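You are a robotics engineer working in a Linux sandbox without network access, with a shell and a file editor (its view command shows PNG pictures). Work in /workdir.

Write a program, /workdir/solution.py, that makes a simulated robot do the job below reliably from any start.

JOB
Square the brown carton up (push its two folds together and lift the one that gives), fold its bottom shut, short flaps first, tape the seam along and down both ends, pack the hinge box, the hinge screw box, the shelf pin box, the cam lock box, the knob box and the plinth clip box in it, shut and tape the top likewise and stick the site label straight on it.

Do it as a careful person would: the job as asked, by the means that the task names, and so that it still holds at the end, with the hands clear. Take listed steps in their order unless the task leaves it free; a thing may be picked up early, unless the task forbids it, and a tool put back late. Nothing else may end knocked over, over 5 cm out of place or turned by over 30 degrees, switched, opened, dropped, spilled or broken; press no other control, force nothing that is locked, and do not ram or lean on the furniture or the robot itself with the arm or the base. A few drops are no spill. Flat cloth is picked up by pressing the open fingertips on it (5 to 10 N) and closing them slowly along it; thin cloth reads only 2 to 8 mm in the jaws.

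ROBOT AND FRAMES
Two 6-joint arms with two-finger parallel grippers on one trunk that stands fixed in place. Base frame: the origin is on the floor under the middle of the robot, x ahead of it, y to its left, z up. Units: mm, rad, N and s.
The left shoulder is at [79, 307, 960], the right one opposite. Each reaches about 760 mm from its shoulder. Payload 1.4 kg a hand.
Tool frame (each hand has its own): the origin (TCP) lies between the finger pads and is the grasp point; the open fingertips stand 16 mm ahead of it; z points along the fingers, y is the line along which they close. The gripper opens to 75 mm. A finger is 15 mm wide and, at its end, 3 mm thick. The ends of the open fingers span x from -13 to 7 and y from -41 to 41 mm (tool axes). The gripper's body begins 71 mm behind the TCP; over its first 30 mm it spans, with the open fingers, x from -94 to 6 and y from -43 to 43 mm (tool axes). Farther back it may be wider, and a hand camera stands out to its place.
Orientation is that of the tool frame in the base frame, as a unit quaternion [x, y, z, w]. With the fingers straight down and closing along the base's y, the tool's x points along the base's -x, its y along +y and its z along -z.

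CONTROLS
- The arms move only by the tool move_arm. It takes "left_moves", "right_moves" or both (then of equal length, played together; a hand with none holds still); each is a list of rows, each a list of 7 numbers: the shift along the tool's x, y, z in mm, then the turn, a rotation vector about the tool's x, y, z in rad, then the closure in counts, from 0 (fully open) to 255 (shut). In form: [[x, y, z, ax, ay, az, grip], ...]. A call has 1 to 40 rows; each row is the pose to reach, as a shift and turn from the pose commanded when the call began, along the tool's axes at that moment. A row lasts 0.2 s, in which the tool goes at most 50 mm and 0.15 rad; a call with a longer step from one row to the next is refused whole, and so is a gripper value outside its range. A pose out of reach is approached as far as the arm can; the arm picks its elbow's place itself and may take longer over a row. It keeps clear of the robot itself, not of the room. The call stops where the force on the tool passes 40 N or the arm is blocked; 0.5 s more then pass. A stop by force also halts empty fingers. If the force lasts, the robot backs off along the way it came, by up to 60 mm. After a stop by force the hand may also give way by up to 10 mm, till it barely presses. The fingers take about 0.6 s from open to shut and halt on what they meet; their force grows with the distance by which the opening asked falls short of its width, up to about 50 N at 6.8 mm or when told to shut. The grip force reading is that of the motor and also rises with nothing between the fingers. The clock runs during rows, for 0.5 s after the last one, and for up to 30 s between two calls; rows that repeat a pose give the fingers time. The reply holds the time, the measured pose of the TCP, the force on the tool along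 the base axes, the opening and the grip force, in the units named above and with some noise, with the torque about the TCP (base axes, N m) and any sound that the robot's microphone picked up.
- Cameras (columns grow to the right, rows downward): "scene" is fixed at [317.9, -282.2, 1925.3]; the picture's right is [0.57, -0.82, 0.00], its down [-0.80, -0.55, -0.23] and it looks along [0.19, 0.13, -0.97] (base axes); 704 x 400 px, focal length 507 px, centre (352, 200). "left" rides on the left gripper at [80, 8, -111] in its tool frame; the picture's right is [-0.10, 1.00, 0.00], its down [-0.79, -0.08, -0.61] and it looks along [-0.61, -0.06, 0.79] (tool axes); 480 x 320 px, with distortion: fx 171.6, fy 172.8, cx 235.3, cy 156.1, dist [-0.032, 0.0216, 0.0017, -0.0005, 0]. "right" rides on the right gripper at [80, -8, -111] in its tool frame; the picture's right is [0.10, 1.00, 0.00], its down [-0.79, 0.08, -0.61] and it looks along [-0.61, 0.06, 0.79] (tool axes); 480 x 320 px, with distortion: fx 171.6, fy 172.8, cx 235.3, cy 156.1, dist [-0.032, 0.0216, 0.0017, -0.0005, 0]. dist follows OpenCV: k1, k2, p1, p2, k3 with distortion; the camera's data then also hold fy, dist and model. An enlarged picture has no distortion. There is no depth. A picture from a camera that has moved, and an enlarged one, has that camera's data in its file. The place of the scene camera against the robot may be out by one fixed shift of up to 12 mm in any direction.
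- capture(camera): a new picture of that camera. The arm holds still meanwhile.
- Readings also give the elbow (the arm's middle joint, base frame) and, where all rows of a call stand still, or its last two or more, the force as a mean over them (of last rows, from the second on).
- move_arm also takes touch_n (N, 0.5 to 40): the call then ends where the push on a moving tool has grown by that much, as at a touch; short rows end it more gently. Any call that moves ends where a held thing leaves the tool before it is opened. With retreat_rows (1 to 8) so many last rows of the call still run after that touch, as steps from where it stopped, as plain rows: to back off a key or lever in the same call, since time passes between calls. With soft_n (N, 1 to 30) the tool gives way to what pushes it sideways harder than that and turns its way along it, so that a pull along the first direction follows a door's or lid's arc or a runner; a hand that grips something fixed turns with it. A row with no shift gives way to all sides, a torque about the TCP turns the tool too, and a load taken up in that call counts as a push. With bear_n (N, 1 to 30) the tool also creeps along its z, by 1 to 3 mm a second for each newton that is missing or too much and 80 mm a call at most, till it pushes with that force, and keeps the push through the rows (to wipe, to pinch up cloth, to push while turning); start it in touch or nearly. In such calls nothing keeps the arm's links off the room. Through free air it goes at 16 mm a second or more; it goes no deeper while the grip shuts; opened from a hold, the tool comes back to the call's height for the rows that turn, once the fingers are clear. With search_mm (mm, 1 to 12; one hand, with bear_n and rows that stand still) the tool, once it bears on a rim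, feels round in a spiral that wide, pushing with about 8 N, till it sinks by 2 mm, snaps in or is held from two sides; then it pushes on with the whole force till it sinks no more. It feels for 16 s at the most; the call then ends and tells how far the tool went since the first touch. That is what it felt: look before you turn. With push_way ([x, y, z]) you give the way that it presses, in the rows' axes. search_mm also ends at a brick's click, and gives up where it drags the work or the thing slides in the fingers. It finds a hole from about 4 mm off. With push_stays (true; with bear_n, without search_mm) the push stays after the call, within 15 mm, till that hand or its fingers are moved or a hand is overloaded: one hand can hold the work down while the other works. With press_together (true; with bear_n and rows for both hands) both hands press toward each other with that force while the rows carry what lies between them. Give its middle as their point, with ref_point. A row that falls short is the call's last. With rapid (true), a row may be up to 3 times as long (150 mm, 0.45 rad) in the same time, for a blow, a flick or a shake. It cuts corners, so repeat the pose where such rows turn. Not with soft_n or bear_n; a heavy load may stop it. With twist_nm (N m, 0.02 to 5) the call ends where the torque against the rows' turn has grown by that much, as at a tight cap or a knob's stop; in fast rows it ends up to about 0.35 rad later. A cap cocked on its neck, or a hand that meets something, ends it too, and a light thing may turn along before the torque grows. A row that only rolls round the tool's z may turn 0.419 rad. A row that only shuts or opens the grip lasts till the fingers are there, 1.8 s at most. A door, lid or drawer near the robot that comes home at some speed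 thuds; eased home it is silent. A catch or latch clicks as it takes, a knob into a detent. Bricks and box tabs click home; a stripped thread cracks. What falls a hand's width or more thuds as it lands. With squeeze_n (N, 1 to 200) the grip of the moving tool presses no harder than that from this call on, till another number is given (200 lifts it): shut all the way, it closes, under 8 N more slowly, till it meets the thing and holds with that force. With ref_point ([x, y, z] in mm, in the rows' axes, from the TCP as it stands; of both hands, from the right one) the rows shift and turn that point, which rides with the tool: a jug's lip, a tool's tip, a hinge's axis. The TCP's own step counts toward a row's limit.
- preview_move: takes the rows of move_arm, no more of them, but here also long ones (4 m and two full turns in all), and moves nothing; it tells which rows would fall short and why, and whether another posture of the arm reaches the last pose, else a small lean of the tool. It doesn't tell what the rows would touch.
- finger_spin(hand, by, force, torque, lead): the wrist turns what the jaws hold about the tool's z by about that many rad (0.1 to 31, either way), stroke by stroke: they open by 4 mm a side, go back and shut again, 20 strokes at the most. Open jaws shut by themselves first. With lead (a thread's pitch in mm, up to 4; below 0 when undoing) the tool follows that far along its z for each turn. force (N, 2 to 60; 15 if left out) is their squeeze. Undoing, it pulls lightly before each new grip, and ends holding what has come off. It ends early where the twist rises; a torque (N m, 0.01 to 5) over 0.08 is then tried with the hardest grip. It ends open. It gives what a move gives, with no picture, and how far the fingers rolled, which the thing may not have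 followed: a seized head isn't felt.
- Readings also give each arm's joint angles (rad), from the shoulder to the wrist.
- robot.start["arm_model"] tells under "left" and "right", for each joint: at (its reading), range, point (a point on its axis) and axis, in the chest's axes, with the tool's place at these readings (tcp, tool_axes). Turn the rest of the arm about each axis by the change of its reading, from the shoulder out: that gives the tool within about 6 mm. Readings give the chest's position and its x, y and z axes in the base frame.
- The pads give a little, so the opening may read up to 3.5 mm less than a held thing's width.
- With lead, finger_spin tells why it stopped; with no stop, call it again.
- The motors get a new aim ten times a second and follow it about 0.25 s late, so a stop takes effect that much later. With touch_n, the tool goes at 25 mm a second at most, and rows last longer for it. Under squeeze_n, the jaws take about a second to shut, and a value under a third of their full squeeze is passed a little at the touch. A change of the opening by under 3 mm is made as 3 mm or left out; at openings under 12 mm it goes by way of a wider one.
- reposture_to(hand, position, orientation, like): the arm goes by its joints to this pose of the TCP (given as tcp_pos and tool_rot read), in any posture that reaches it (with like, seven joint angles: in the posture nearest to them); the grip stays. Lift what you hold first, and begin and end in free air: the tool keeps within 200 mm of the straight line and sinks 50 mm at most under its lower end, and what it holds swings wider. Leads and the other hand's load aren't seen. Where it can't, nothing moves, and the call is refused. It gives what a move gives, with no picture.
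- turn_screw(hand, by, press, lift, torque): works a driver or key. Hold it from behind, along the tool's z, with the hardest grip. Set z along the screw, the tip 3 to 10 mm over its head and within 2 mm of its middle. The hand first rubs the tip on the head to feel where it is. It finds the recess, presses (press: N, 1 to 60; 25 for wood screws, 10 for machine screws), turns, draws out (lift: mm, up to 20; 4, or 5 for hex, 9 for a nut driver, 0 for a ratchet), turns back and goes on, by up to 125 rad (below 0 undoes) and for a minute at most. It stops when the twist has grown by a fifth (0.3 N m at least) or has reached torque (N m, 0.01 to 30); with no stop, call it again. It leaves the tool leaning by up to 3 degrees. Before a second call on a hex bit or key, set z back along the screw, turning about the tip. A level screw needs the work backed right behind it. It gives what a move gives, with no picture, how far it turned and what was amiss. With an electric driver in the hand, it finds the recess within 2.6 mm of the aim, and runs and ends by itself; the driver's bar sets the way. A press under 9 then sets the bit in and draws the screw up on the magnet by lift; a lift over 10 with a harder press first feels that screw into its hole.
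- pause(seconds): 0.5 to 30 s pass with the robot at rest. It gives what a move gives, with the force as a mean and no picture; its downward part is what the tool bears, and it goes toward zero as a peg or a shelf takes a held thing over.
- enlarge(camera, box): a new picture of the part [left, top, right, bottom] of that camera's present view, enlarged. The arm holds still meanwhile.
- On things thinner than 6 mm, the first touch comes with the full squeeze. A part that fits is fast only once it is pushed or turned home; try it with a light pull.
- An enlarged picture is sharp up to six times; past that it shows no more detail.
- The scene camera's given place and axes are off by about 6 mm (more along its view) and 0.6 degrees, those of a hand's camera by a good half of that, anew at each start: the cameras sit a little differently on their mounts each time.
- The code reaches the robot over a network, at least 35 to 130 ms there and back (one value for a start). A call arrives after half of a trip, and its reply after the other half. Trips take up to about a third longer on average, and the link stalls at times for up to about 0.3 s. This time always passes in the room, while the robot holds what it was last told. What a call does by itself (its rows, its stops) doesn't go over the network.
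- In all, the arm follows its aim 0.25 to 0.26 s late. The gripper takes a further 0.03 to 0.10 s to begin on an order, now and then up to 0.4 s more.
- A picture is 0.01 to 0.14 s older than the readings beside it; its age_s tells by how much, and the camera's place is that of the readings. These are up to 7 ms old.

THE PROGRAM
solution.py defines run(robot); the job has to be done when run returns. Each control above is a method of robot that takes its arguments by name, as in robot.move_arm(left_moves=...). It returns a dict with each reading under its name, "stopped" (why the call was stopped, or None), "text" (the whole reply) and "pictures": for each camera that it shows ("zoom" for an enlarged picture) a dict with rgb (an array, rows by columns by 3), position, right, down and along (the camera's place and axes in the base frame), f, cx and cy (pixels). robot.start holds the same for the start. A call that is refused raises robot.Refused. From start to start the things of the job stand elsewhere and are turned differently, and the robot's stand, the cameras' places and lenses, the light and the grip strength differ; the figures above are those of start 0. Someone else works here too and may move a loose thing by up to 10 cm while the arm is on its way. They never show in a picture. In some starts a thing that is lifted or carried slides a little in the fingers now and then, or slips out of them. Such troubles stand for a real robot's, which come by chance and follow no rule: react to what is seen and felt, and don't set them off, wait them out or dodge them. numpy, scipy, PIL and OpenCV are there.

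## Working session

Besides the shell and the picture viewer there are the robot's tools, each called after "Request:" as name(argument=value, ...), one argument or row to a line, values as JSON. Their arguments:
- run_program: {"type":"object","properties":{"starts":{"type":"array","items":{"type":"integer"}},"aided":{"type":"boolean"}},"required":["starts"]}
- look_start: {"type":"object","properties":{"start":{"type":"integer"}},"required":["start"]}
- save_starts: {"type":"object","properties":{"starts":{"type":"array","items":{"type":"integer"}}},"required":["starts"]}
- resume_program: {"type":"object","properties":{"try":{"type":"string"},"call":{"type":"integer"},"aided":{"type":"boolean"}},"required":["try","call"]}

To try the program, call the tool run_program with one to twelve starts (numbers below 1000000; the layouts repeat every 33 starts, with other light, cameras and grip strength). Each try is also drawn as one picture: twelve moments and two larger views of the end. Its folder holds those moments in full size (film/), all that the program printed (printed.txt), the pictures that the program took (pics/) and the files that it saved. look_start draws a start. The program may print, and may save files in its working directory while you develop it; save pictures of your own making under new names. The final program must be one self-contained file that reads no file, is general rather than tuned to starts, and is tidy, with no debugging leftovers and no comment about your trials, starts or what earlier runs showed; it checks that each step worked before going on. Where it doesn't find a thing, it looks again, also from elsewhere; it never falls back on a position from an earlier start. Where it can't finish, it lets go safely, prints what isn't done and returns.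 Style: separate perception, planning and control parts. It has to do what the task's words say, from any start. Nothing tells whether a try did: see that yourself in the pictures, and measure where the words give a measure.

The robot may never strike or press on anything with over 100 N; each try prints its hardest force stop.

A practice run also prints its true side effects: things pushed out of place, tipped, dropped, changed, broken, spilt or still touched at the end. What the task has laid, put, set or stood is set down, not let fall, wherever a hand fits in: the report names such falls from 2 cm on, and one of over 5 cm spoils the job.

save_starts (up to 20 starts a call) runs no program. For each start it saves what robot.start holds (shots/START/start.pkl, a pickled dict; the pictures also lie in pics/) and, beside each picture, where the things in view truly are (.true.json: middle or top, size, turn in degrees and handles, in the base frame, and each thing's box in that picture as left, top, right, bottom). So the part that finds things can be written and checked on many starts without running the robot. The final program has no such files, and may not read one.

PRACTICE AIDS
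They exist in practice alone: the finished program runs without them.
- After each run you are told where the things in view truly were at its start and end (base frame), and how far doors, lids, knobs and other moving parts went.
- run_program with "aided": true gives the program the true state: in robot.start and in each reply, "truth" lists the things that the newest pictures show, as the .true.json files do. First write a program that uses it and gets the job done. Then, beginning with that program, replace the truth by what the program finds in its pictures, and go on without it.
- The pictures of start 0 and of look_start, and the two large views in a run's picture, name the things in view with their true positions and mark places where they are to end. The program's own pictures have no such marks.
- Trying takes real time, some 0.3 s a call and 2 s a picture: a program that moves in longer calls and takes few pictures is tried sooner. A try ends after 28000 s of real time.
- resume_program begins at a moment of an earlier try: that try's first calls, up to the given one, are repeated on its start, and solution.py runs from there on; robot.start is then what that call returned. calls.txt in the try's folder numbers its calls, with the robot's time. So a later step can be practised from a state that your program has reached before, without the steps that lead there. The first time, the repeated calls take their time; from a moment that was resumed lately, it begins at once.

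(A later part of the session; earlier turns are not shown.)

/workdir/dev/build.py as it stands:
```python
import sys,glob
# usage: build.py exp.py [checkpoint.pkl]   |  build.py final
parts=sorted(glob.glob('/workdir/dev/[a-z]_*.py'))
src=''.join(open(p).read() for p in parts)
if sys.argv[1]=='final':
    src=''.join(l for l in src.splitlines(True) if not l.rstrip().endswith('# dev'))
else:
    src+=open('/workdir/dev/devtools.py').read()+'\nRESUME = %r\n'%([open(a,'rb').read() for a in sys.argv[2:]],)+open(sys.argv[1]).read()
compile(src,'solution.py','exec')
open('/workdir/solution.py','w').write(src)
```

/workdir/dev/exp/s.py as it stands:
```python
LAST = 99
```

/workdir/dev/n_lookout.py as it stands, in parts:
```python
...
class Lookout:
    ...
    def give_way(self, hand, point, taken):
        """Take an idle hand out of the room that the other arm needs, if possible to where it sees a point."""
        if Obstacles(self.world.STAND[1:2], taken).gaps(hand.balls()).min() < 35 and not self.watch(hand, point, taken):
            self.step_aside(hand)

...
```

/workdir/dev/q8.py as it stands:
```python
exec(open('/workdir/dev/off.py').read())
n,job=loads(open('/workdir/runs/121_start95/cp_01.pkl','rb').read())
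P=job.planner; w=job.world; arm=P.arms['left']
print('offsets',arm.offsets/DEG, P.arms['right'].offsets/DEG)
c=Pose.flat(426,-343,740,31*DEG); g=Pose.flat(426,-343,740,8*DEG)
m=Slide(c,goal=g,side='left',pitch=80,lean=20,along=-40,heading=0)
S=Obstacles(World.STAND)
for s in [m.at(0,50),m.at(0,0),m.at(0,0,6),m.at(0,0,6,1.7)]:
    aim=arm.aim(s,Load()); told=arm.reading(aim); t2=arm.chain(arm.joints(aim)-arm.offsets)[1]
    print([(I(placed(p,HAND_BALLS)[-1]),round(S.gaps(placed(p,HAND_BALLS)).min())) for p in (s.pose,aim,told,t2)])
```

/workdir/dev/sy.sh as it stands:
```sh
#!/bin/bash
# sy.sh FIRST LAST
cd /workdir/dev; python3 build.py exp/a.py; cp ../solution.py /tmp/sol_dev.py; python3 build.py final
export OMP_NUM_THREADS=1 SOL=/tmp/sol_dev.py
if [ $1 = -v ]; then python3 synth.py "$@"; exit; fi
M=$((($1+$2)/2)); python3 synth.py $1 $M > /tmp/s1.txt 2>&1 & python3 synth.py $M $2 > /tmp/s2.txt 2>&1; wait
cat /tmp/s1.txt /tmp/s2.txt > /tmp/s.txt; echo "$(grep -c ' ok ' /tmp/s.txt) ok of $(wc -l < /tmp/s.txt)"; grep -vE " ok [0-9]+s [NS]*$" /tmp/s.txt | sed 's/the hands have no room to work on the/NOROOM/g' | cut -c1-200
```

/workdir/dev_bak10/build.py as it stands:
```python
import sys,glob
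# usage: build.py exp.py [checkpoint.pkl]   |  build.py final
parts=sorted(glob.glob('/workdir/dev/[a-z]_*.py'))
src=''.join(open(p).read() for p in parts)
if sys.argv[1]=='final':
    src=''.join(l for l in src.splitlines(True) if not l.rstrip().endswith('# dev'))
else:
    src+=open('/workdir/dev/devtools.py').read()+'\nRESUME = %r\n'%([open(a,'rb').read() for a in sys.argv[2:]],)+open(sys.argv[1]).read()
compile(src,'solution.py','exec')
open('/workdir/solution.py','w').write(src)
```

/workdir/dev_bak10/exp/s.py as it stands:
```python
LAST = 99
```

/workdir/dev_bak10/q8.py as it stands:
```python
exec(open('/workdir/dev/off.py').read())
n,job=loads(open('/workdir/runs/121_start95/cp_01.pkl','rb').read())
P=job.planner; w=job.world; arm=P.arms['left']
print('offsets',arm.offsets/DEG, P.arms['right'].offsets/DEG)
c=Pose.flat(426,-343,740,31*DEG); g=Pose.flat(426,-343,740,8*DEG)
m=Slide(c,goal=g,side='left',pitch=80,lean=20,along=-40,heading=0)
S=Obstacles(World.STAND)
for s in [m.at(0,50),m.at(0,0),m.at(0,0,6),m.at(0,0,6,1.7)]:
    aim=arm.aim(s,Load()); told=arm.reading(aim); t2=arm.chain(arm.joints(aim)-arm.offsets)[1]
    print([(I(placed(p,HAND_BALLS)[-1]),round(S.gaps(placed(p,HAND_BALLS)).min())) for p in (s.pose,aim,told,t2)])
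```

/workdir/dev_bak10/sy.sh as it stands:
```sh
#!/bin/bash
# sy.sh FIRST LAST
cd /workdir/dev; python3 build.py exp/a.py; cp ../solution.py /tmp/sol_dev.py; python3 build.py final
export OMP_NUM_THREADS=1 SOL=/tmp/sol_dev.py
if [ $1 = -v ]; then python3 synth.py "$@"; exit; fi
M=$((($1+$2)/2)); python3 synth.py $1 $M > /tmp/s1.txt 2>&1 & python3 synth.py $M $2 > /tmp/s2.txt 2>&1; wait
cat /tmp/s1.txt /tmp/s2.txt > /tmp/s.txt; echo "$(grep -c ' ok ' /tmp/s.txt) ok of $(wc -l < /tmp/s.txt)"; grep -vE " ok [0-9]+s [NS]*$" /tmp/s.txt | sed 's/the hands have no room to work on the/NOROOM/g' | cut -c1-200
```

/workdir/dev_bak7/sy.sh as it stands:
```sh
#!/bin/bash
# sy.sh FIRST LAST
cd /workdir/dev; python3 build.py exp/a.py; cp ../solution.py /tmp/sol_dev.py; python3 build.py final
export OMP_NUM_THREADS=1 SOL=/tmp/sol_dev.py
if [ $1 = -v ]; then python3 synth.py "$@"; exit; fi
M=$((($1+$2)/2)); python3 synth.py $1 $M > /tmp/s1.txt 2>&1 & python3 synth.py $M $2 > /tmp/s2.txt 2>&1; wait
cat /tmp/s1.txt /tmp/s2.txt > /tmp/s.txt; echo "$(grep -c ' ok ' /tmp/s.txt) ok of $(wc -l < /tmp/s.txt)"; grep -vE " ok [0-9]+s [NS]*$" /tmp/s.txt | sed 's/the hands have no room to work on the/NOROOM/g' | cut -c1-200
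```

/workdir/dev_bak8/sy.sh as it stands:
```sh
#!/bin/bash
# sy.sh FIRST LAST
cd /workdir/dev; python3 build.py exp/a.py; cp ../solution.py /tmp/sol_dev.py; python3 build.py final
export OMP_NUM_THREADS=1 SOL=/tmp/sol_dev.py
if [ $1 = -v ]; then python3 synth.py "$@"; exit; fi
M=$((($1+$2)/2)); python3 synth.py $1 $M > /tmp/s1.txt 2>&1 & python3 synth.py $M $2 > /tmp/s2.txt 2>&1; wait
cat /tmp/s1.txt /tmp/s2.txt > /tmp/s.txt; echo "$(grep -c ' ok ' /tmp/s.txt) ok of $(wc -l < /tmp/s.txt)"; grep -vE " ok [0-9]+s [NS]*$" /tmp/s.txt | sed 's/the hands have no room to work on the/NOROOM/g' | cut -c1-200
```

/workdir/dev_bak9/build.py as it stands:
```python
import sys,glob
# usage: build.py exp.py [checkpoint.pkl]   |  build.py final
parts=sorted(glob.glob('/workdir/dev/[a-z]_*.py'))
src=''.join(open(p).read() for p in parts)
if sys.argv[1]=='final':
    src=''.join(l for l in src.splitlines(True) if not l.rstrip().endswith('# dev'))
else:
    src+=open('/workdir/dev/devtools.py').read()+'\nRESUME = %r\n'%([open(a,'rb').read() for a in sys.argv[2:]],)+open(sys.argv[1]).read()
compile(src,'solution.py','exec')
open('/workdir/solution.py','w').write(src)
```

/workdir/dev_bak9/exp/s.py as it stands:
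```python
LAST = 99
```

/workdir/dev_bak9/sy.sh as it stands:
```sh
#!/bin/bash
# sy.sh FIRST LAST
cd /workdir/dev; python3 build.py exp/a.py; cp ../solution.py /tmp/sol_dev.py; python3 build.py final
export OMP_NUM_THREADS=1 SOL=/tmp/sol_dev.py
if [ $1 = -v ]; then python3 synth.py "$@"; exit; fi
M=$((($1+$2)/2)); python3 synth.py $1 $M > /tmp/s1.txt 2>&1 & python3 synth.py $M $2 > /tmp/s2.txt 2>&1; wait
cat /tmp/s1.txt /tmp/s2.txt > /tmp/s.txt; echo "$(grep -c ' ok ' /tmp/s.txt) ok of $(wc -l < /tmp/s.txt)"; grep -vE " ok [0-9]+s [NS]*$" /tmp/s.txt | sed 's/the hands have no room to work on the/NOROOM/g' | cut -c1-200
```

```bash
cd /workdir/dev; sed -i 's/self\.world\.STAND/STAND/; s/World\.STAND/STAND/g' n_lookout.py p_skills.py q8.py; sed -n 185,230p ../runs/121_start105/log.txt | cut -c1-220; ls ../runs/121_start105/ | grep -E "_03[789]"; cat n_lookout.py
```

```text
plan Stow(7) 1.00
[355]  saw carton by srl [0.29, 0.97] at 467,-315/24 moved -2,0/-0.2 spread 91 flaps 2,-2,0,0
[357] down | r tip 446,-318,756 lag 3,0,4 push 0,0,-3 g41.2
   off [ 4.2 -1.5  3.2]
   missing False slot 441,-319,745 -66 ([443.0, -322.0, 760.0], -157.0, 3)
plan BoxGrasp(72 20 0) 1.00
[362]  saw cam lock box by sl [0.58, 1.0] at 480,11/17 moved -2,0/-0.1
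[362]  saw cam lock box by sl [0.47, 0.54] at 484,5/20 moved 1,-7/2.6
[365] lifted | l tip 478,14,810 lag -4,5,-11 push 0,0,2 g49.3
[370]  saw cam lock box by sl [0.57, 1.0] at 387,0/0 moved -3,0/0.4
[370]  saw cam lock box by sl [0.48, 0.49] at 388,-6/3 moved -2,-6/3.3
plan BoxGrasp(84 20 0) 1.00
[375]  saw cam lock box by srl [0.52, 1.0] at 388,-1/0 moved 1,-1/0.0
[375]  saw cam lock box by srl [0.44, 0.61] at 387,6/-1 moved 1,6/-1.0
[378] lifted | r tip 386,-2,812 lag -2,-2,-7 push 0,0,2 g49.3
plan Stow(7) 1.00
[382]  saw carton by srl [0.27, 0.93] at 467,-315/24 moved 0,0/-0.1 spread 91 flaps 2,-2,0,0
[384] down | r tip 504,-296,772 lag 10,2,13 push 1,0,-5 g49.3
   off [13.3 -2.9 12.6]
TROUBLE 385 the cam lock box did not get down to its place in the carton
    truth: carton 544,-282,792 yaw -66.0 tilt 90, bw 91, lw 89, rw 89
[394]  saw cam lock box by srl [0.52, 1.0] at 389,2/1 moved 2,2/0.1
[394]  saw cam lock box by srl [0.45, 0.6] at 389,8/1 moved 1,9/0.2
[397]  saw cam lock box by srl [0.51, 1.0] at 389,2/1 moved 0,0/0.0
[397]  saw cam lock box by srl [0.44, 0.57] at 389,8/1 moved -1,6/0.1
plan BoxGrasp(84 20 0) 1.00
[402]  saw cam lock box by srl [0.51, 1.0] at 389,1/1 moved 0,0/0.1
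[402]  saw cam lock box by srl [0.45, 0.56] at 389,8/1 moved -1,6/0.0
[405] lifted | r tip 388,1,813 lag -2,-1,-7 push 0,0,1 g49.3
plan Stow(7) 1.00
[409]  saw carton by srl [0.26, 0.95] at 467,-315/24 moved 0,0/-0.0 spread 91 flaps 2,-2,-1,0
[411] down | r tip 494,-300,761 lag 1,-1,2 push 0,0,-2 g49.3
   off [ 3.4 -2.1  2.2]
   missing False slot 492,-298,745 -66 ([491.0, -304.0, 763.0], 24.0, 3)
plan BoxGrasp(84 20 0) 1.00
[418]  saw plinth clip box by srl [0.53, 1.0] at 320,110/12 moved 0,1/-0.2
[418]  saw plinth clip box by srl [0.47, 0.72] at 319,114/11 moved -2,5/-0.9
[421] lifted | r tip 321,109,816 lag 0,-3,-5 push 0,0,0 g43.1
plan Stow(7) 1.00
[425]  saw carton by srl [0.24, 0.92] at 467,-315/24 moved 0,0/0.1 spread 91 flaps 1,-2,-1,0
[427] down | r tip 451,-337,791 lag 1,1,2 push 0,0,-2 g43.1
   off [ 2.2 -0.2  1.6]
   missing False slot 449,-338,780 -66 ([445.0, -335.0, 796.0], 24.0, 12)
plan Nudge(50 0 0) 1.00
[432]  saw knob box by sl [0.48, 0.93] at 644,172/70 moved -2,0/0.9
[432]  saw knob box by sl [0.47, 0.8] at 641,173/69 moved -6,1/0.8
peek_0386.jpg
saw_0370.jpg
saw_0370.pkl
saw_0375.jpg
saw_0375.pkl
saw_0382.jpg
saw_0382.pkl
saw_0394.jpg
saw_0394.pkl
saw_0397.jpg
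saw_0397.pkl


# ======================================================================================
# Control: looking
# ======================================================================================

class Lookout:
    """Takes the pictures and keeps the world up to date with them."""

    ASIDE = {"left": (75, -15, 115, 65, 0, 0), "right": (-100, -15, 115, 65, 0, 0)}
    SURVEY_POSTURES = {
        "left": ((-5, 10, 100, 10, -45, 105), (-60, 0, 145, 15, 50, 100), (-10, -10, 90, 75, 0, 15),
                 (-30, 10, 70, 80, -20, -15), (-35, -10, 100, 55, -20, -55), (-50, 10, 105, 15, 5, -100),
                 (-15, 10, 130, -15, -50, -95), (20, 0, 120, 80, -50, -105)),
        "right": ((-70, 10, 115, 55, 60, 95), (-25, -10, 145, 65, 65, 85), (-5, 10, 135, -30, 70, 100),
                  (55, -10, 130, 20, -15, 65), (15, 10, 100, 45, 0, -10), (75, -5, 145, 75, -65, -55),
                  (55, 10, 90, 70, -20, -105), (-5, -5, 125, -15, 60, -85))}
    ANY_YAW, SLIGHT_YAW = np.arange(0, 180, 15) * DEG, np.arange(-48, 49, 8) * DEG

    def __init__(self, rig, world):
        self.rig, self.world, self.drift, self.whites = rig, world, Pose(), {}
        self.wide = {camera: View(picture, camera) for camera, picture in rig.robot.start["pictures"].items()}
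        self.seats = {side: hand.read.inv() @ self.wide[side].told for side, hand in rig.hands.items()}

    def whole(self, camera):
        """The camera's whole view as it is placed now, without a new picture."""
        wide = self.wide[camera]
        wide.pose = self.rig.hands[camera].at @ self.seats[camera] if camera in SIDES else self.drift @ wide.told
        return wide

    def view(self, camera, points=None):
        """A new picture of the part of a camera's view that holds these points."""
        wide, hand = self.whole(camera), self.rig.hands.get(camera)
        box = (0, 0, *wide.size) if points is None else wide.box_round(points)
        reply = self.rig.robot.enlarge(camera=camera, box=[int(value) for value in box])
        view = View(reply["pictures"]["zoom"], camera, hand and hand.read)
        view.pose = hand.arm.camera(hand.read, view.told)[0] if hand else self.drift @ view.told
        view.white = self.whites.get(camera, view.white)
        for each in self.rig.hands.values():
            parts = arm_parts(each.arm, each.arm.joints(each.read) + each.arm.offsets, each.at, each.gap)
            if each is hand:
                view.hide(parts[:3], 2)
            else:
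                view.hide(parts, 6)
                view.hide([placed(each.at, each.load.balls)], 2)
        return view

    def region(self, centre, half, height):
        return cuboid((-half[0], -half[1], 0), (*half, height)) + centre

    def step_aside(self, hand):
        self.rig.travel(hand, Step(hand.arm.chain(vec(*self.ASIDE[hand.side]) * DEG)[1]), self.world.blocks())

    def clear_away(self, hands):
        """Take these hands aside as far as they have a free way; one may have to wait for the other."""
        waiting = list(hands)
        for hand in waiting * 2:
            if hand in waiting:
                with contextlib.suppress(Barred):
                    self.step_aside(hand)
                    waiting.remove(hand)

    def shows(self, camera, point):
        wide = self.whole(camera)
        return (wide.pose.inv() @ point)[2] > 60 and np.all(np.abs(wide.project(point) / wide.size - 0.5) < 0.5)

    def views_of(self, thing, corners, reach):
        """New pictures round a thing's corners from each camera that has them in view and doesn't carry it."""
        points = cuboid(corners.min(0) - (reach, reach, 0), corners.max(0) + (reach, reach, 0))
        carriers = [side for side, hand in self.rig.hands.items() if hand.thing and hand.thing.name == thing.name]
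        views = [self.view(camera, points) for camera in self.wide
                 if camera not in carriers and self.shows(camera, points.mean(0))]
        on_table = thing.loose and thing is not self.world.carton
        return [self.screened(view, points.mean(0)) for view in views] if on_table else views

    def screened(self, view, point):
        """The view, with those of the carton's panels marked that stand before a point."""
        for screen in self.world.carton.screens(view.pose.p, point):
            fill_hull(view.hidden, view.project(screen))
        return view

    def find(self, thing):
        """Locate a thing anew: where it was, then farther round, then with the hands looking from elsewhere.

        If it may also be in other states, the one that matches best is taken. A surprise needs a better match.
        """
        for stage, needed in enumerate(np.maximum(((0.6, 0.72), (0, 0.72), (0, 0.6), (0, 0)), thing.enough)):
            states = [state.supposed() for state in (thing, *thing.other_states)]
            corners = np.vstack([state.corners() for state in states])
            if stage > 1:
                self.look_from_elsewhere(corners.mean(0), 110 + 90 * stage)
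            reach, turns = (thing.strays, thing.turns) if stage else (25, vec(0, -6, 6) * DEG)
            views = self.views_of(thing, corners, reach + 5)
            fits = {state: fit for state in states
                    if views and (fit := state.locate(views, state.place.p, (reach, reach), state.place.yaw + turns))}
            best = max(fits, key=lambda state: fits[state].agreement + 0.03 * (state is states[0]), default=None)
            surprise = best is not states[0] or thing.place.gap(best.place)[0] > 30
            if best and fits[best].agreement > needed[int(surprise)] and fits[best].spread[:2].max() < thing.vaguest:
                vars(thing).update(vars(best), other_states=())
                return
        raise Trouble(f"the {thing.name} is not to be seen")

    def look_from_elsewhere(self, point, distance):
        """Let the idle hands watch a point; those that can't get out of the other cameras' way."""
        idle = [hand for hand in self.rig.hands.values() if not hand.busy]
        self.clear_away([hand for hand in idle if not self.watch(hand, point, distance=distance)])

    def glimpse(self, thing):
        """Take as the rough place of a thing whose outline can't be made out that of its colour."""
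        rough = thing.supposed()
        if not rough.spot(self.views_of(thing, thing.corners(), 145), thing.place.p, (140, 140), self.ANY_YAW):
            raise Trouble(f"the {thing.name} is not to be seen")
        thing.place = rough.place

    def long_flap_stands(self):
        carton = self.world.carton
        views = self.views_of(carton, np.vstack([carton.corners(), carton.top() @ (EZ * 55)]), 10)
        log('   sprung', *(carton.looks_sprung(flap, views) for flap in (Carton.NEAR, Carton.FAR)))  # dev
        return any(carton.looks_sprung(flap, views) > 0.55 for flap in (Carton.NEAR, Carton.FAR))

    def gun_in_hand(self, place):
        """The gun's place in the right hand's tool frame as that hand's camera sees it, searched from this one."""
        view = self.view("right")
        view.pose, view.hidden = self.seats["right"], np.zeros_like(view.hidden)
        return Gun.in_hand(view, place)

    def watch(self, hand, point, taken=np.zeros((0, 4)), **given):
        """Take a hand to where its camera sees a point, clear of the room taken; False if it gets to none."""
        glance, blocks = Glance(Pose(point), side=hand.side, camera=self.seats[hand.side], **given), self.world.blocks()
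        taken = np.vstack([taken, self.rig.hands[other(hand.side)].balls()]) + (0, 0, 0, 35)
        glance = glance.suited({hand.side: hand.arm}, Obstacles(blocks, taken))
        if glance.ease > 0.2:
            with contextlib.suppress(Barred):
                self.rig.travel(hand, Step(glance.outline()[0].pose), blocks)
                return True
        return False

    def give_way(self, hand, point, taken):
        """Take an idle hand out of the room that the other arm needs, if possible to where it sees a point."""
        if Obstacles(STAND[1:2], taken).gaps(hand.balls()).min() < 35 and not self.watch(hand, point, taken):
            self.step_aside(hand)

    def boxes_moved(self):
        """Look from above whether the loose boxes are still where they were, and find those that are not."""
        boxes = self.world.loose_boxes()
        view = boxes and self.view("scene", np.vstack([box.corners() + shift for box in boxes for shift in (-20, 20)]))
        missing = {box: box.place for box in boxes if box.missing_from(self.screened(view, box.place.p))}
        for box in missing:
            self.find(box)
        return any(box.place.gap(place)[0] > 8 for box, place in missing.items())

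    def searches(self):
        """For each thing, the middle and half size of the part of the table to search, and its yaws."""
        world, z = self.world, self.world.height
        searches = {box: (vec(480, 140, z), (290, 300), self.ANY_YAW) for box in world.boxes}
        searches[world.carton] = (vec(460, -280, z), (200, 220), self.SLIGHT_YAW)
        searches[world.gun] = (vec(500, -610, z), (220, 200), self.SLIGHT_YAW)
        searches[world.label] = (vec(620, 60, z), (180, 220), self.SLIGHT_YAW)
        searches[world.card] = (vec(700, -220, z), (250, 250), self.SLIGHT_YAW / 2)
        return searches

    def survey(self):
        """Look at the table from above and from both hands, calibrate, and locate everything."""
        rig, world = self.rig, self.world
        for hand in (rig.right, rig.left):
            self.step_aside(hand)
        self.whites["scene"] = table_colour([self.view("scene")], world.height)
        overviews = [self.view("scene", self.region((x, y, world.height), half, 60))
                     for x, y, half in ((480, 140, (270, 270)), (480, -400, (280, 370)), (740, -220, (260, 400)))]
        close = {side: self.tour(hand) for side, hand in rig.hands.items()}
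        self.make_out(overviews + close["left"] + close["right"])
        for hand in rig.hands.values():
            hand.aim = hand.arm.real(hand.told)
        world.surveyed = True

    def tour(self, hand):
        """Pictures of the table from a hand in a round of postures."""
        views = []
        for posture in self.SURVEY_POSTURES[hand.side]:
            self.rig.travel(hand, Step(hand.arm.chain(vec(*posture) * DEG)[1]), self.world.blocks())
            self.rig.note(self.rig.robot.pause(seconds=0.5))
            views.append(self.view(hand.side))
        self.step_aside(hand)
        self.whites[hand.side] = table_colour(views, self.world.height)
        for view in views:
            view.white = self.whites[hand.side]
        return views

    def make_out(self, views):
        """Calibrate on the plainest things, calibrate again on more of them, and make sure of the rest."""
        world, calibration = self.world, None
        arms = {side: hand.arm for side, hand in self.rig.hands.items()}
        *bright_boxes, dark_box = sorted(world.boxes, key=lambda box: isinstance(box, DarkBox))
        for large, reaches in ([world.carton], (75, 20)), ([world.carton, world.gun, world.label], (25,)):
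            seen = [thing for thing in large + bright_boxes if thing.spot(views, *self.searches()[thing])]
            for thing in large:
                if thing not in seen:
                    raise Trouble(f"the {thing.name} is nowhere to be seen")
            calibration = Calibration(arms, views, seen, calibration)
            agreeing = calibration.solve(reaches)
            self.drift, world.height = calibration.drift, calibration.height
        if min(agreeing.values()) < 5:
            raise Trouble("the cameras do not agree on what lies on the table")
        dark_box.lookalikes = [world.label.place @ cuboid(*Label.FEEDER)]
        for box in world.boxes:
            if not box.single_out(views, *self.searches()[box]):
                raise Trouble(f"the {box.name} is nowhere to be seen")
        world.card.spot(views, *self.searches()[world.card])
        world.edge = table_edge(views, world.height, world.things())
        world.leftmost = max(thing.corners()[:, 1].max() for thing in world.things())
```

```bash
cd /workdir/runs/121_start105; grep -n -E "missing|off \[" log.txt | cut -c1-150; ls peek_03[3-9]* peek_04[0-6]*; python3 - <<'EOF'
import cv2,glob,numpy as np
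fs=sorted(glob.glob('peek_03[3-9]*')+glob.glob('peek_04[0-6]*'))[:8]
ims=[]
for f in fs:
    i=cv2.imread(f); i=cv2.resize(i,(480,320)); cv2.putText(i,f,(5,15),0,.5,(0,0,255)); ims.append(i)
while len(ims)%3: ims.append(ims[0]*0)
cv2.imwrite('/tmp/m.png',np.vstack([np.hstack(ims[k:k+3]) for k in range(0,len(ims),3)]))
EOF
```

```text
158:   off [-1.2  1.  -0.5]
159:   missing False slot 472,-393,745 -66 ([467.0, -393.0, 765.0], -156.0, 0)
173:   off [ 7.7 -1.6  4. ]
174:   missing False slot 526,-373,745 -66 ([528.0, -374.0, 763.0], -155.0, 0)
188:   off [ 4.2 -1.5  3.2]
189:   missing False slot 441,-319,745 -66 ([443.0, -322.0, 760.0], -157.0, 3)
203:   off [13.3 -2.9 12.6]
217:   off [ 3.4 -2.1  2.2]
218:   missing False slot 492,-298,745 -66 ([491.0, -304.0, 763.0], 24.0, 3)
226:   off [ 2.2 -0.2  1.6]
227:   missing False slot 449,-338,780 -66 ([445.0, -335.0, 796.0], 24.0, 12)
246:   off [ 1.4 -1.3  1.3]
247:   missing False slot 498,-316,778 -66 ([496.0, -320.0, 799.0], 24.0, 1)
peek_0359.jpg
peek_0386.jpg
peek_0413.jpg
peek_0429.jpg
peek_0464.jpg
```

View /tmp/m.png

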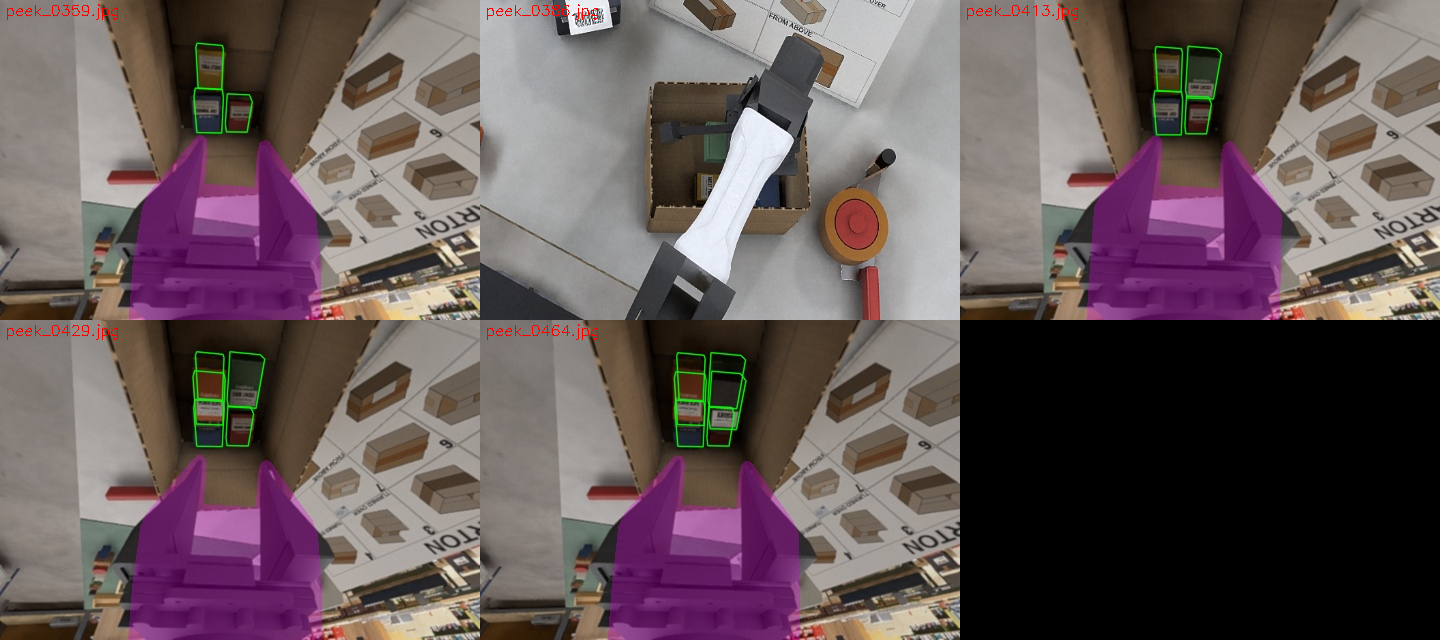

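```bash
cd /workdir/runs; ls -d 1[01][0-9]_* 12[01]_* | wc -l; cat 1[01][0-9]_*/printed.txt 12[01]_*/printed.txt | grep -E "^(Trying|Stopped)" | sed -E 's/row [0-9]+//g; s/short by.*//; s/the [a-z ]+ box/the BOX/' | sort | uniq -c | sort -rn | cut -c1-170; grep -h " off \[" 1[01][0-9]_*/log.txt 12[01]_*/log.txt | tr -d '[]' | awk '{n++; if ($4>6) {k++; print}} END {print n,k}'; grep -n -A22 "^class Stow" ../dev/g_moves.py
```

```text
86
     15 Trying again, since the BOX did not get down to its place in the carton.
     15 Trying again, since stopped in  (right hand): the held thing left the tool; the commanded pose is now the measured one.
     13 Trying again, since the BOX is not where it was.
     12 Trying again, since left hand out of reach, approached as far as the arm can:  (: the arm would meet the robot's body; 
      9 Trying again, since the BOX as they should.
      6 Trying again, since stopped in  (left hand): the held thing left the tool; the commanded pose is now the measured one.
      5 Trying again, since the fingers missed the flap.
      5 Trying again, since the carton did not open.
      3 Trying again, since INJECTED in travel.
      2 Trying again, since the tape gun is not where it was.
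      2 Trying again, since the hands have no room to work on the carton.
      2 Trying again, since a long flap got away.
      2 Stopped, since a box cannot be brought within the right hand's reach. Not done: pack the boxes, fold the top, tape the top, stick the label on, smooth the label d
      1 Trying again, since the right hand cannot reach that far.
      1 Trying again, since the carton is not where it was.
      1 Trying again, since stopped in  (right hand): the force on the tool passed its limit at 40 N (the readings are from after the stop); the commanded pose is now the
      1 Trying again, since a box is not where it was.
      1 Stopped, since the hands have no room to work on the carton. Not done: fold the top, tape the top, stick the label on, smooth the label down, put the tape gun bac
      1 Stopped, since the fingers missed the flap. Not done: tape the top, stick the label on, smooth the label down, put the tape gun back, take the hands away.
      1 Stopped, since the BOX as they should. Not done: pack the boxes, fold the top, tape the top, stick the label on, smooth the label down, put the tape gun back, tak
      1 Stopped, since left hand out of reach, approached as far as the arm can:  (: the arm would meet the robot's body; 
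      1 Stopped, since enough. Not done: pack the boxes, fold the top, tape the top, stick the label on, smooth the label down, put the tape gun back, take the hands away
      1 Stopped, since a long flap got away. Not done: tape the bottom, lay the tape gun ready, turn the carton over, pack the boxes, fold the top, tape the top, stick th
   off  8.6 -3.1  7.7
   off  8.9 -3.2  7.3
   off  5.7 -1.8  6.8
   off -0.4 -0.1  7.5
   off  6.3 -1.5  6.4
   off  8.4 -2.   6.4
   off  8.5 -2.7  7. 
   off  7.8 -2.8  7.3
   off  1.7 -2.1  8.6
   off  8.3 -3.4  7.9
   off  7.2 -2.5  6.5
   off -0.4  0.4  7.4
   off  8.1 -2.2  6.9
   off  2.8 -4.2  8. 
   off  6.4 -1.5  6.1
   off  8.9 -2.7  7.2
   off 13.3 -2.9 12.6
   off  7.5 -2.9  6.9
   off 11.4 -1.9 10. 
   off  8.2 -2.4  6.4
178 20
570:class Stow(Manoeuvre):
571-    """Lowers a held box to its slot in the carton, whose place is the frame.
572-
573-    In the far row the box is set down on its near edge, which keeps the wrist clear of the far flap.
574-    """
575-
576-    choices = dict(tilt=(0, 7, 14, 21))
577-
578-    def at(self, up, opening):
579-        x, _, z = self.slot.p
580-        slot = self.slot.swung(vec(4.5, 0, z), EY, -np.interp(z, (7, 40), (12, 3)) * DEG * (x > 0))
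581-        return self.step(slot.moved(EZ * up) @ self.grasp, opening)
582-
583-    def above(self, opening):
584-        place = Pose((-5, 0.7 * self.slot.p[1], 212), turn(EY, -self.tilt * DEG) @ self.slot.R)
585-        return self.step(place @ self.grasp, opening)
586-
587-    def outline(self):
588-        return [self.above(SHUT), self.at(45, SHUT), self.at(0, SHUT)]
589-
590-
591-class LabelGrasp(Grasp):
592-    """By the faces of the label's free end, which the fingers bend up by the pitch."""
```

```bash
cd /workdir/dev; time ./sy.sh 0 33
```

```text
30 ok of 30
real	3m29.630s
user	6m42.179s
sys	0m1.140s
```

```bash
cd /workdir/dev; python3 build.py exp/s.py; df -h /workdir | tail -1
```

```text
/dev/vda        252G   17G   65G  21% /
```

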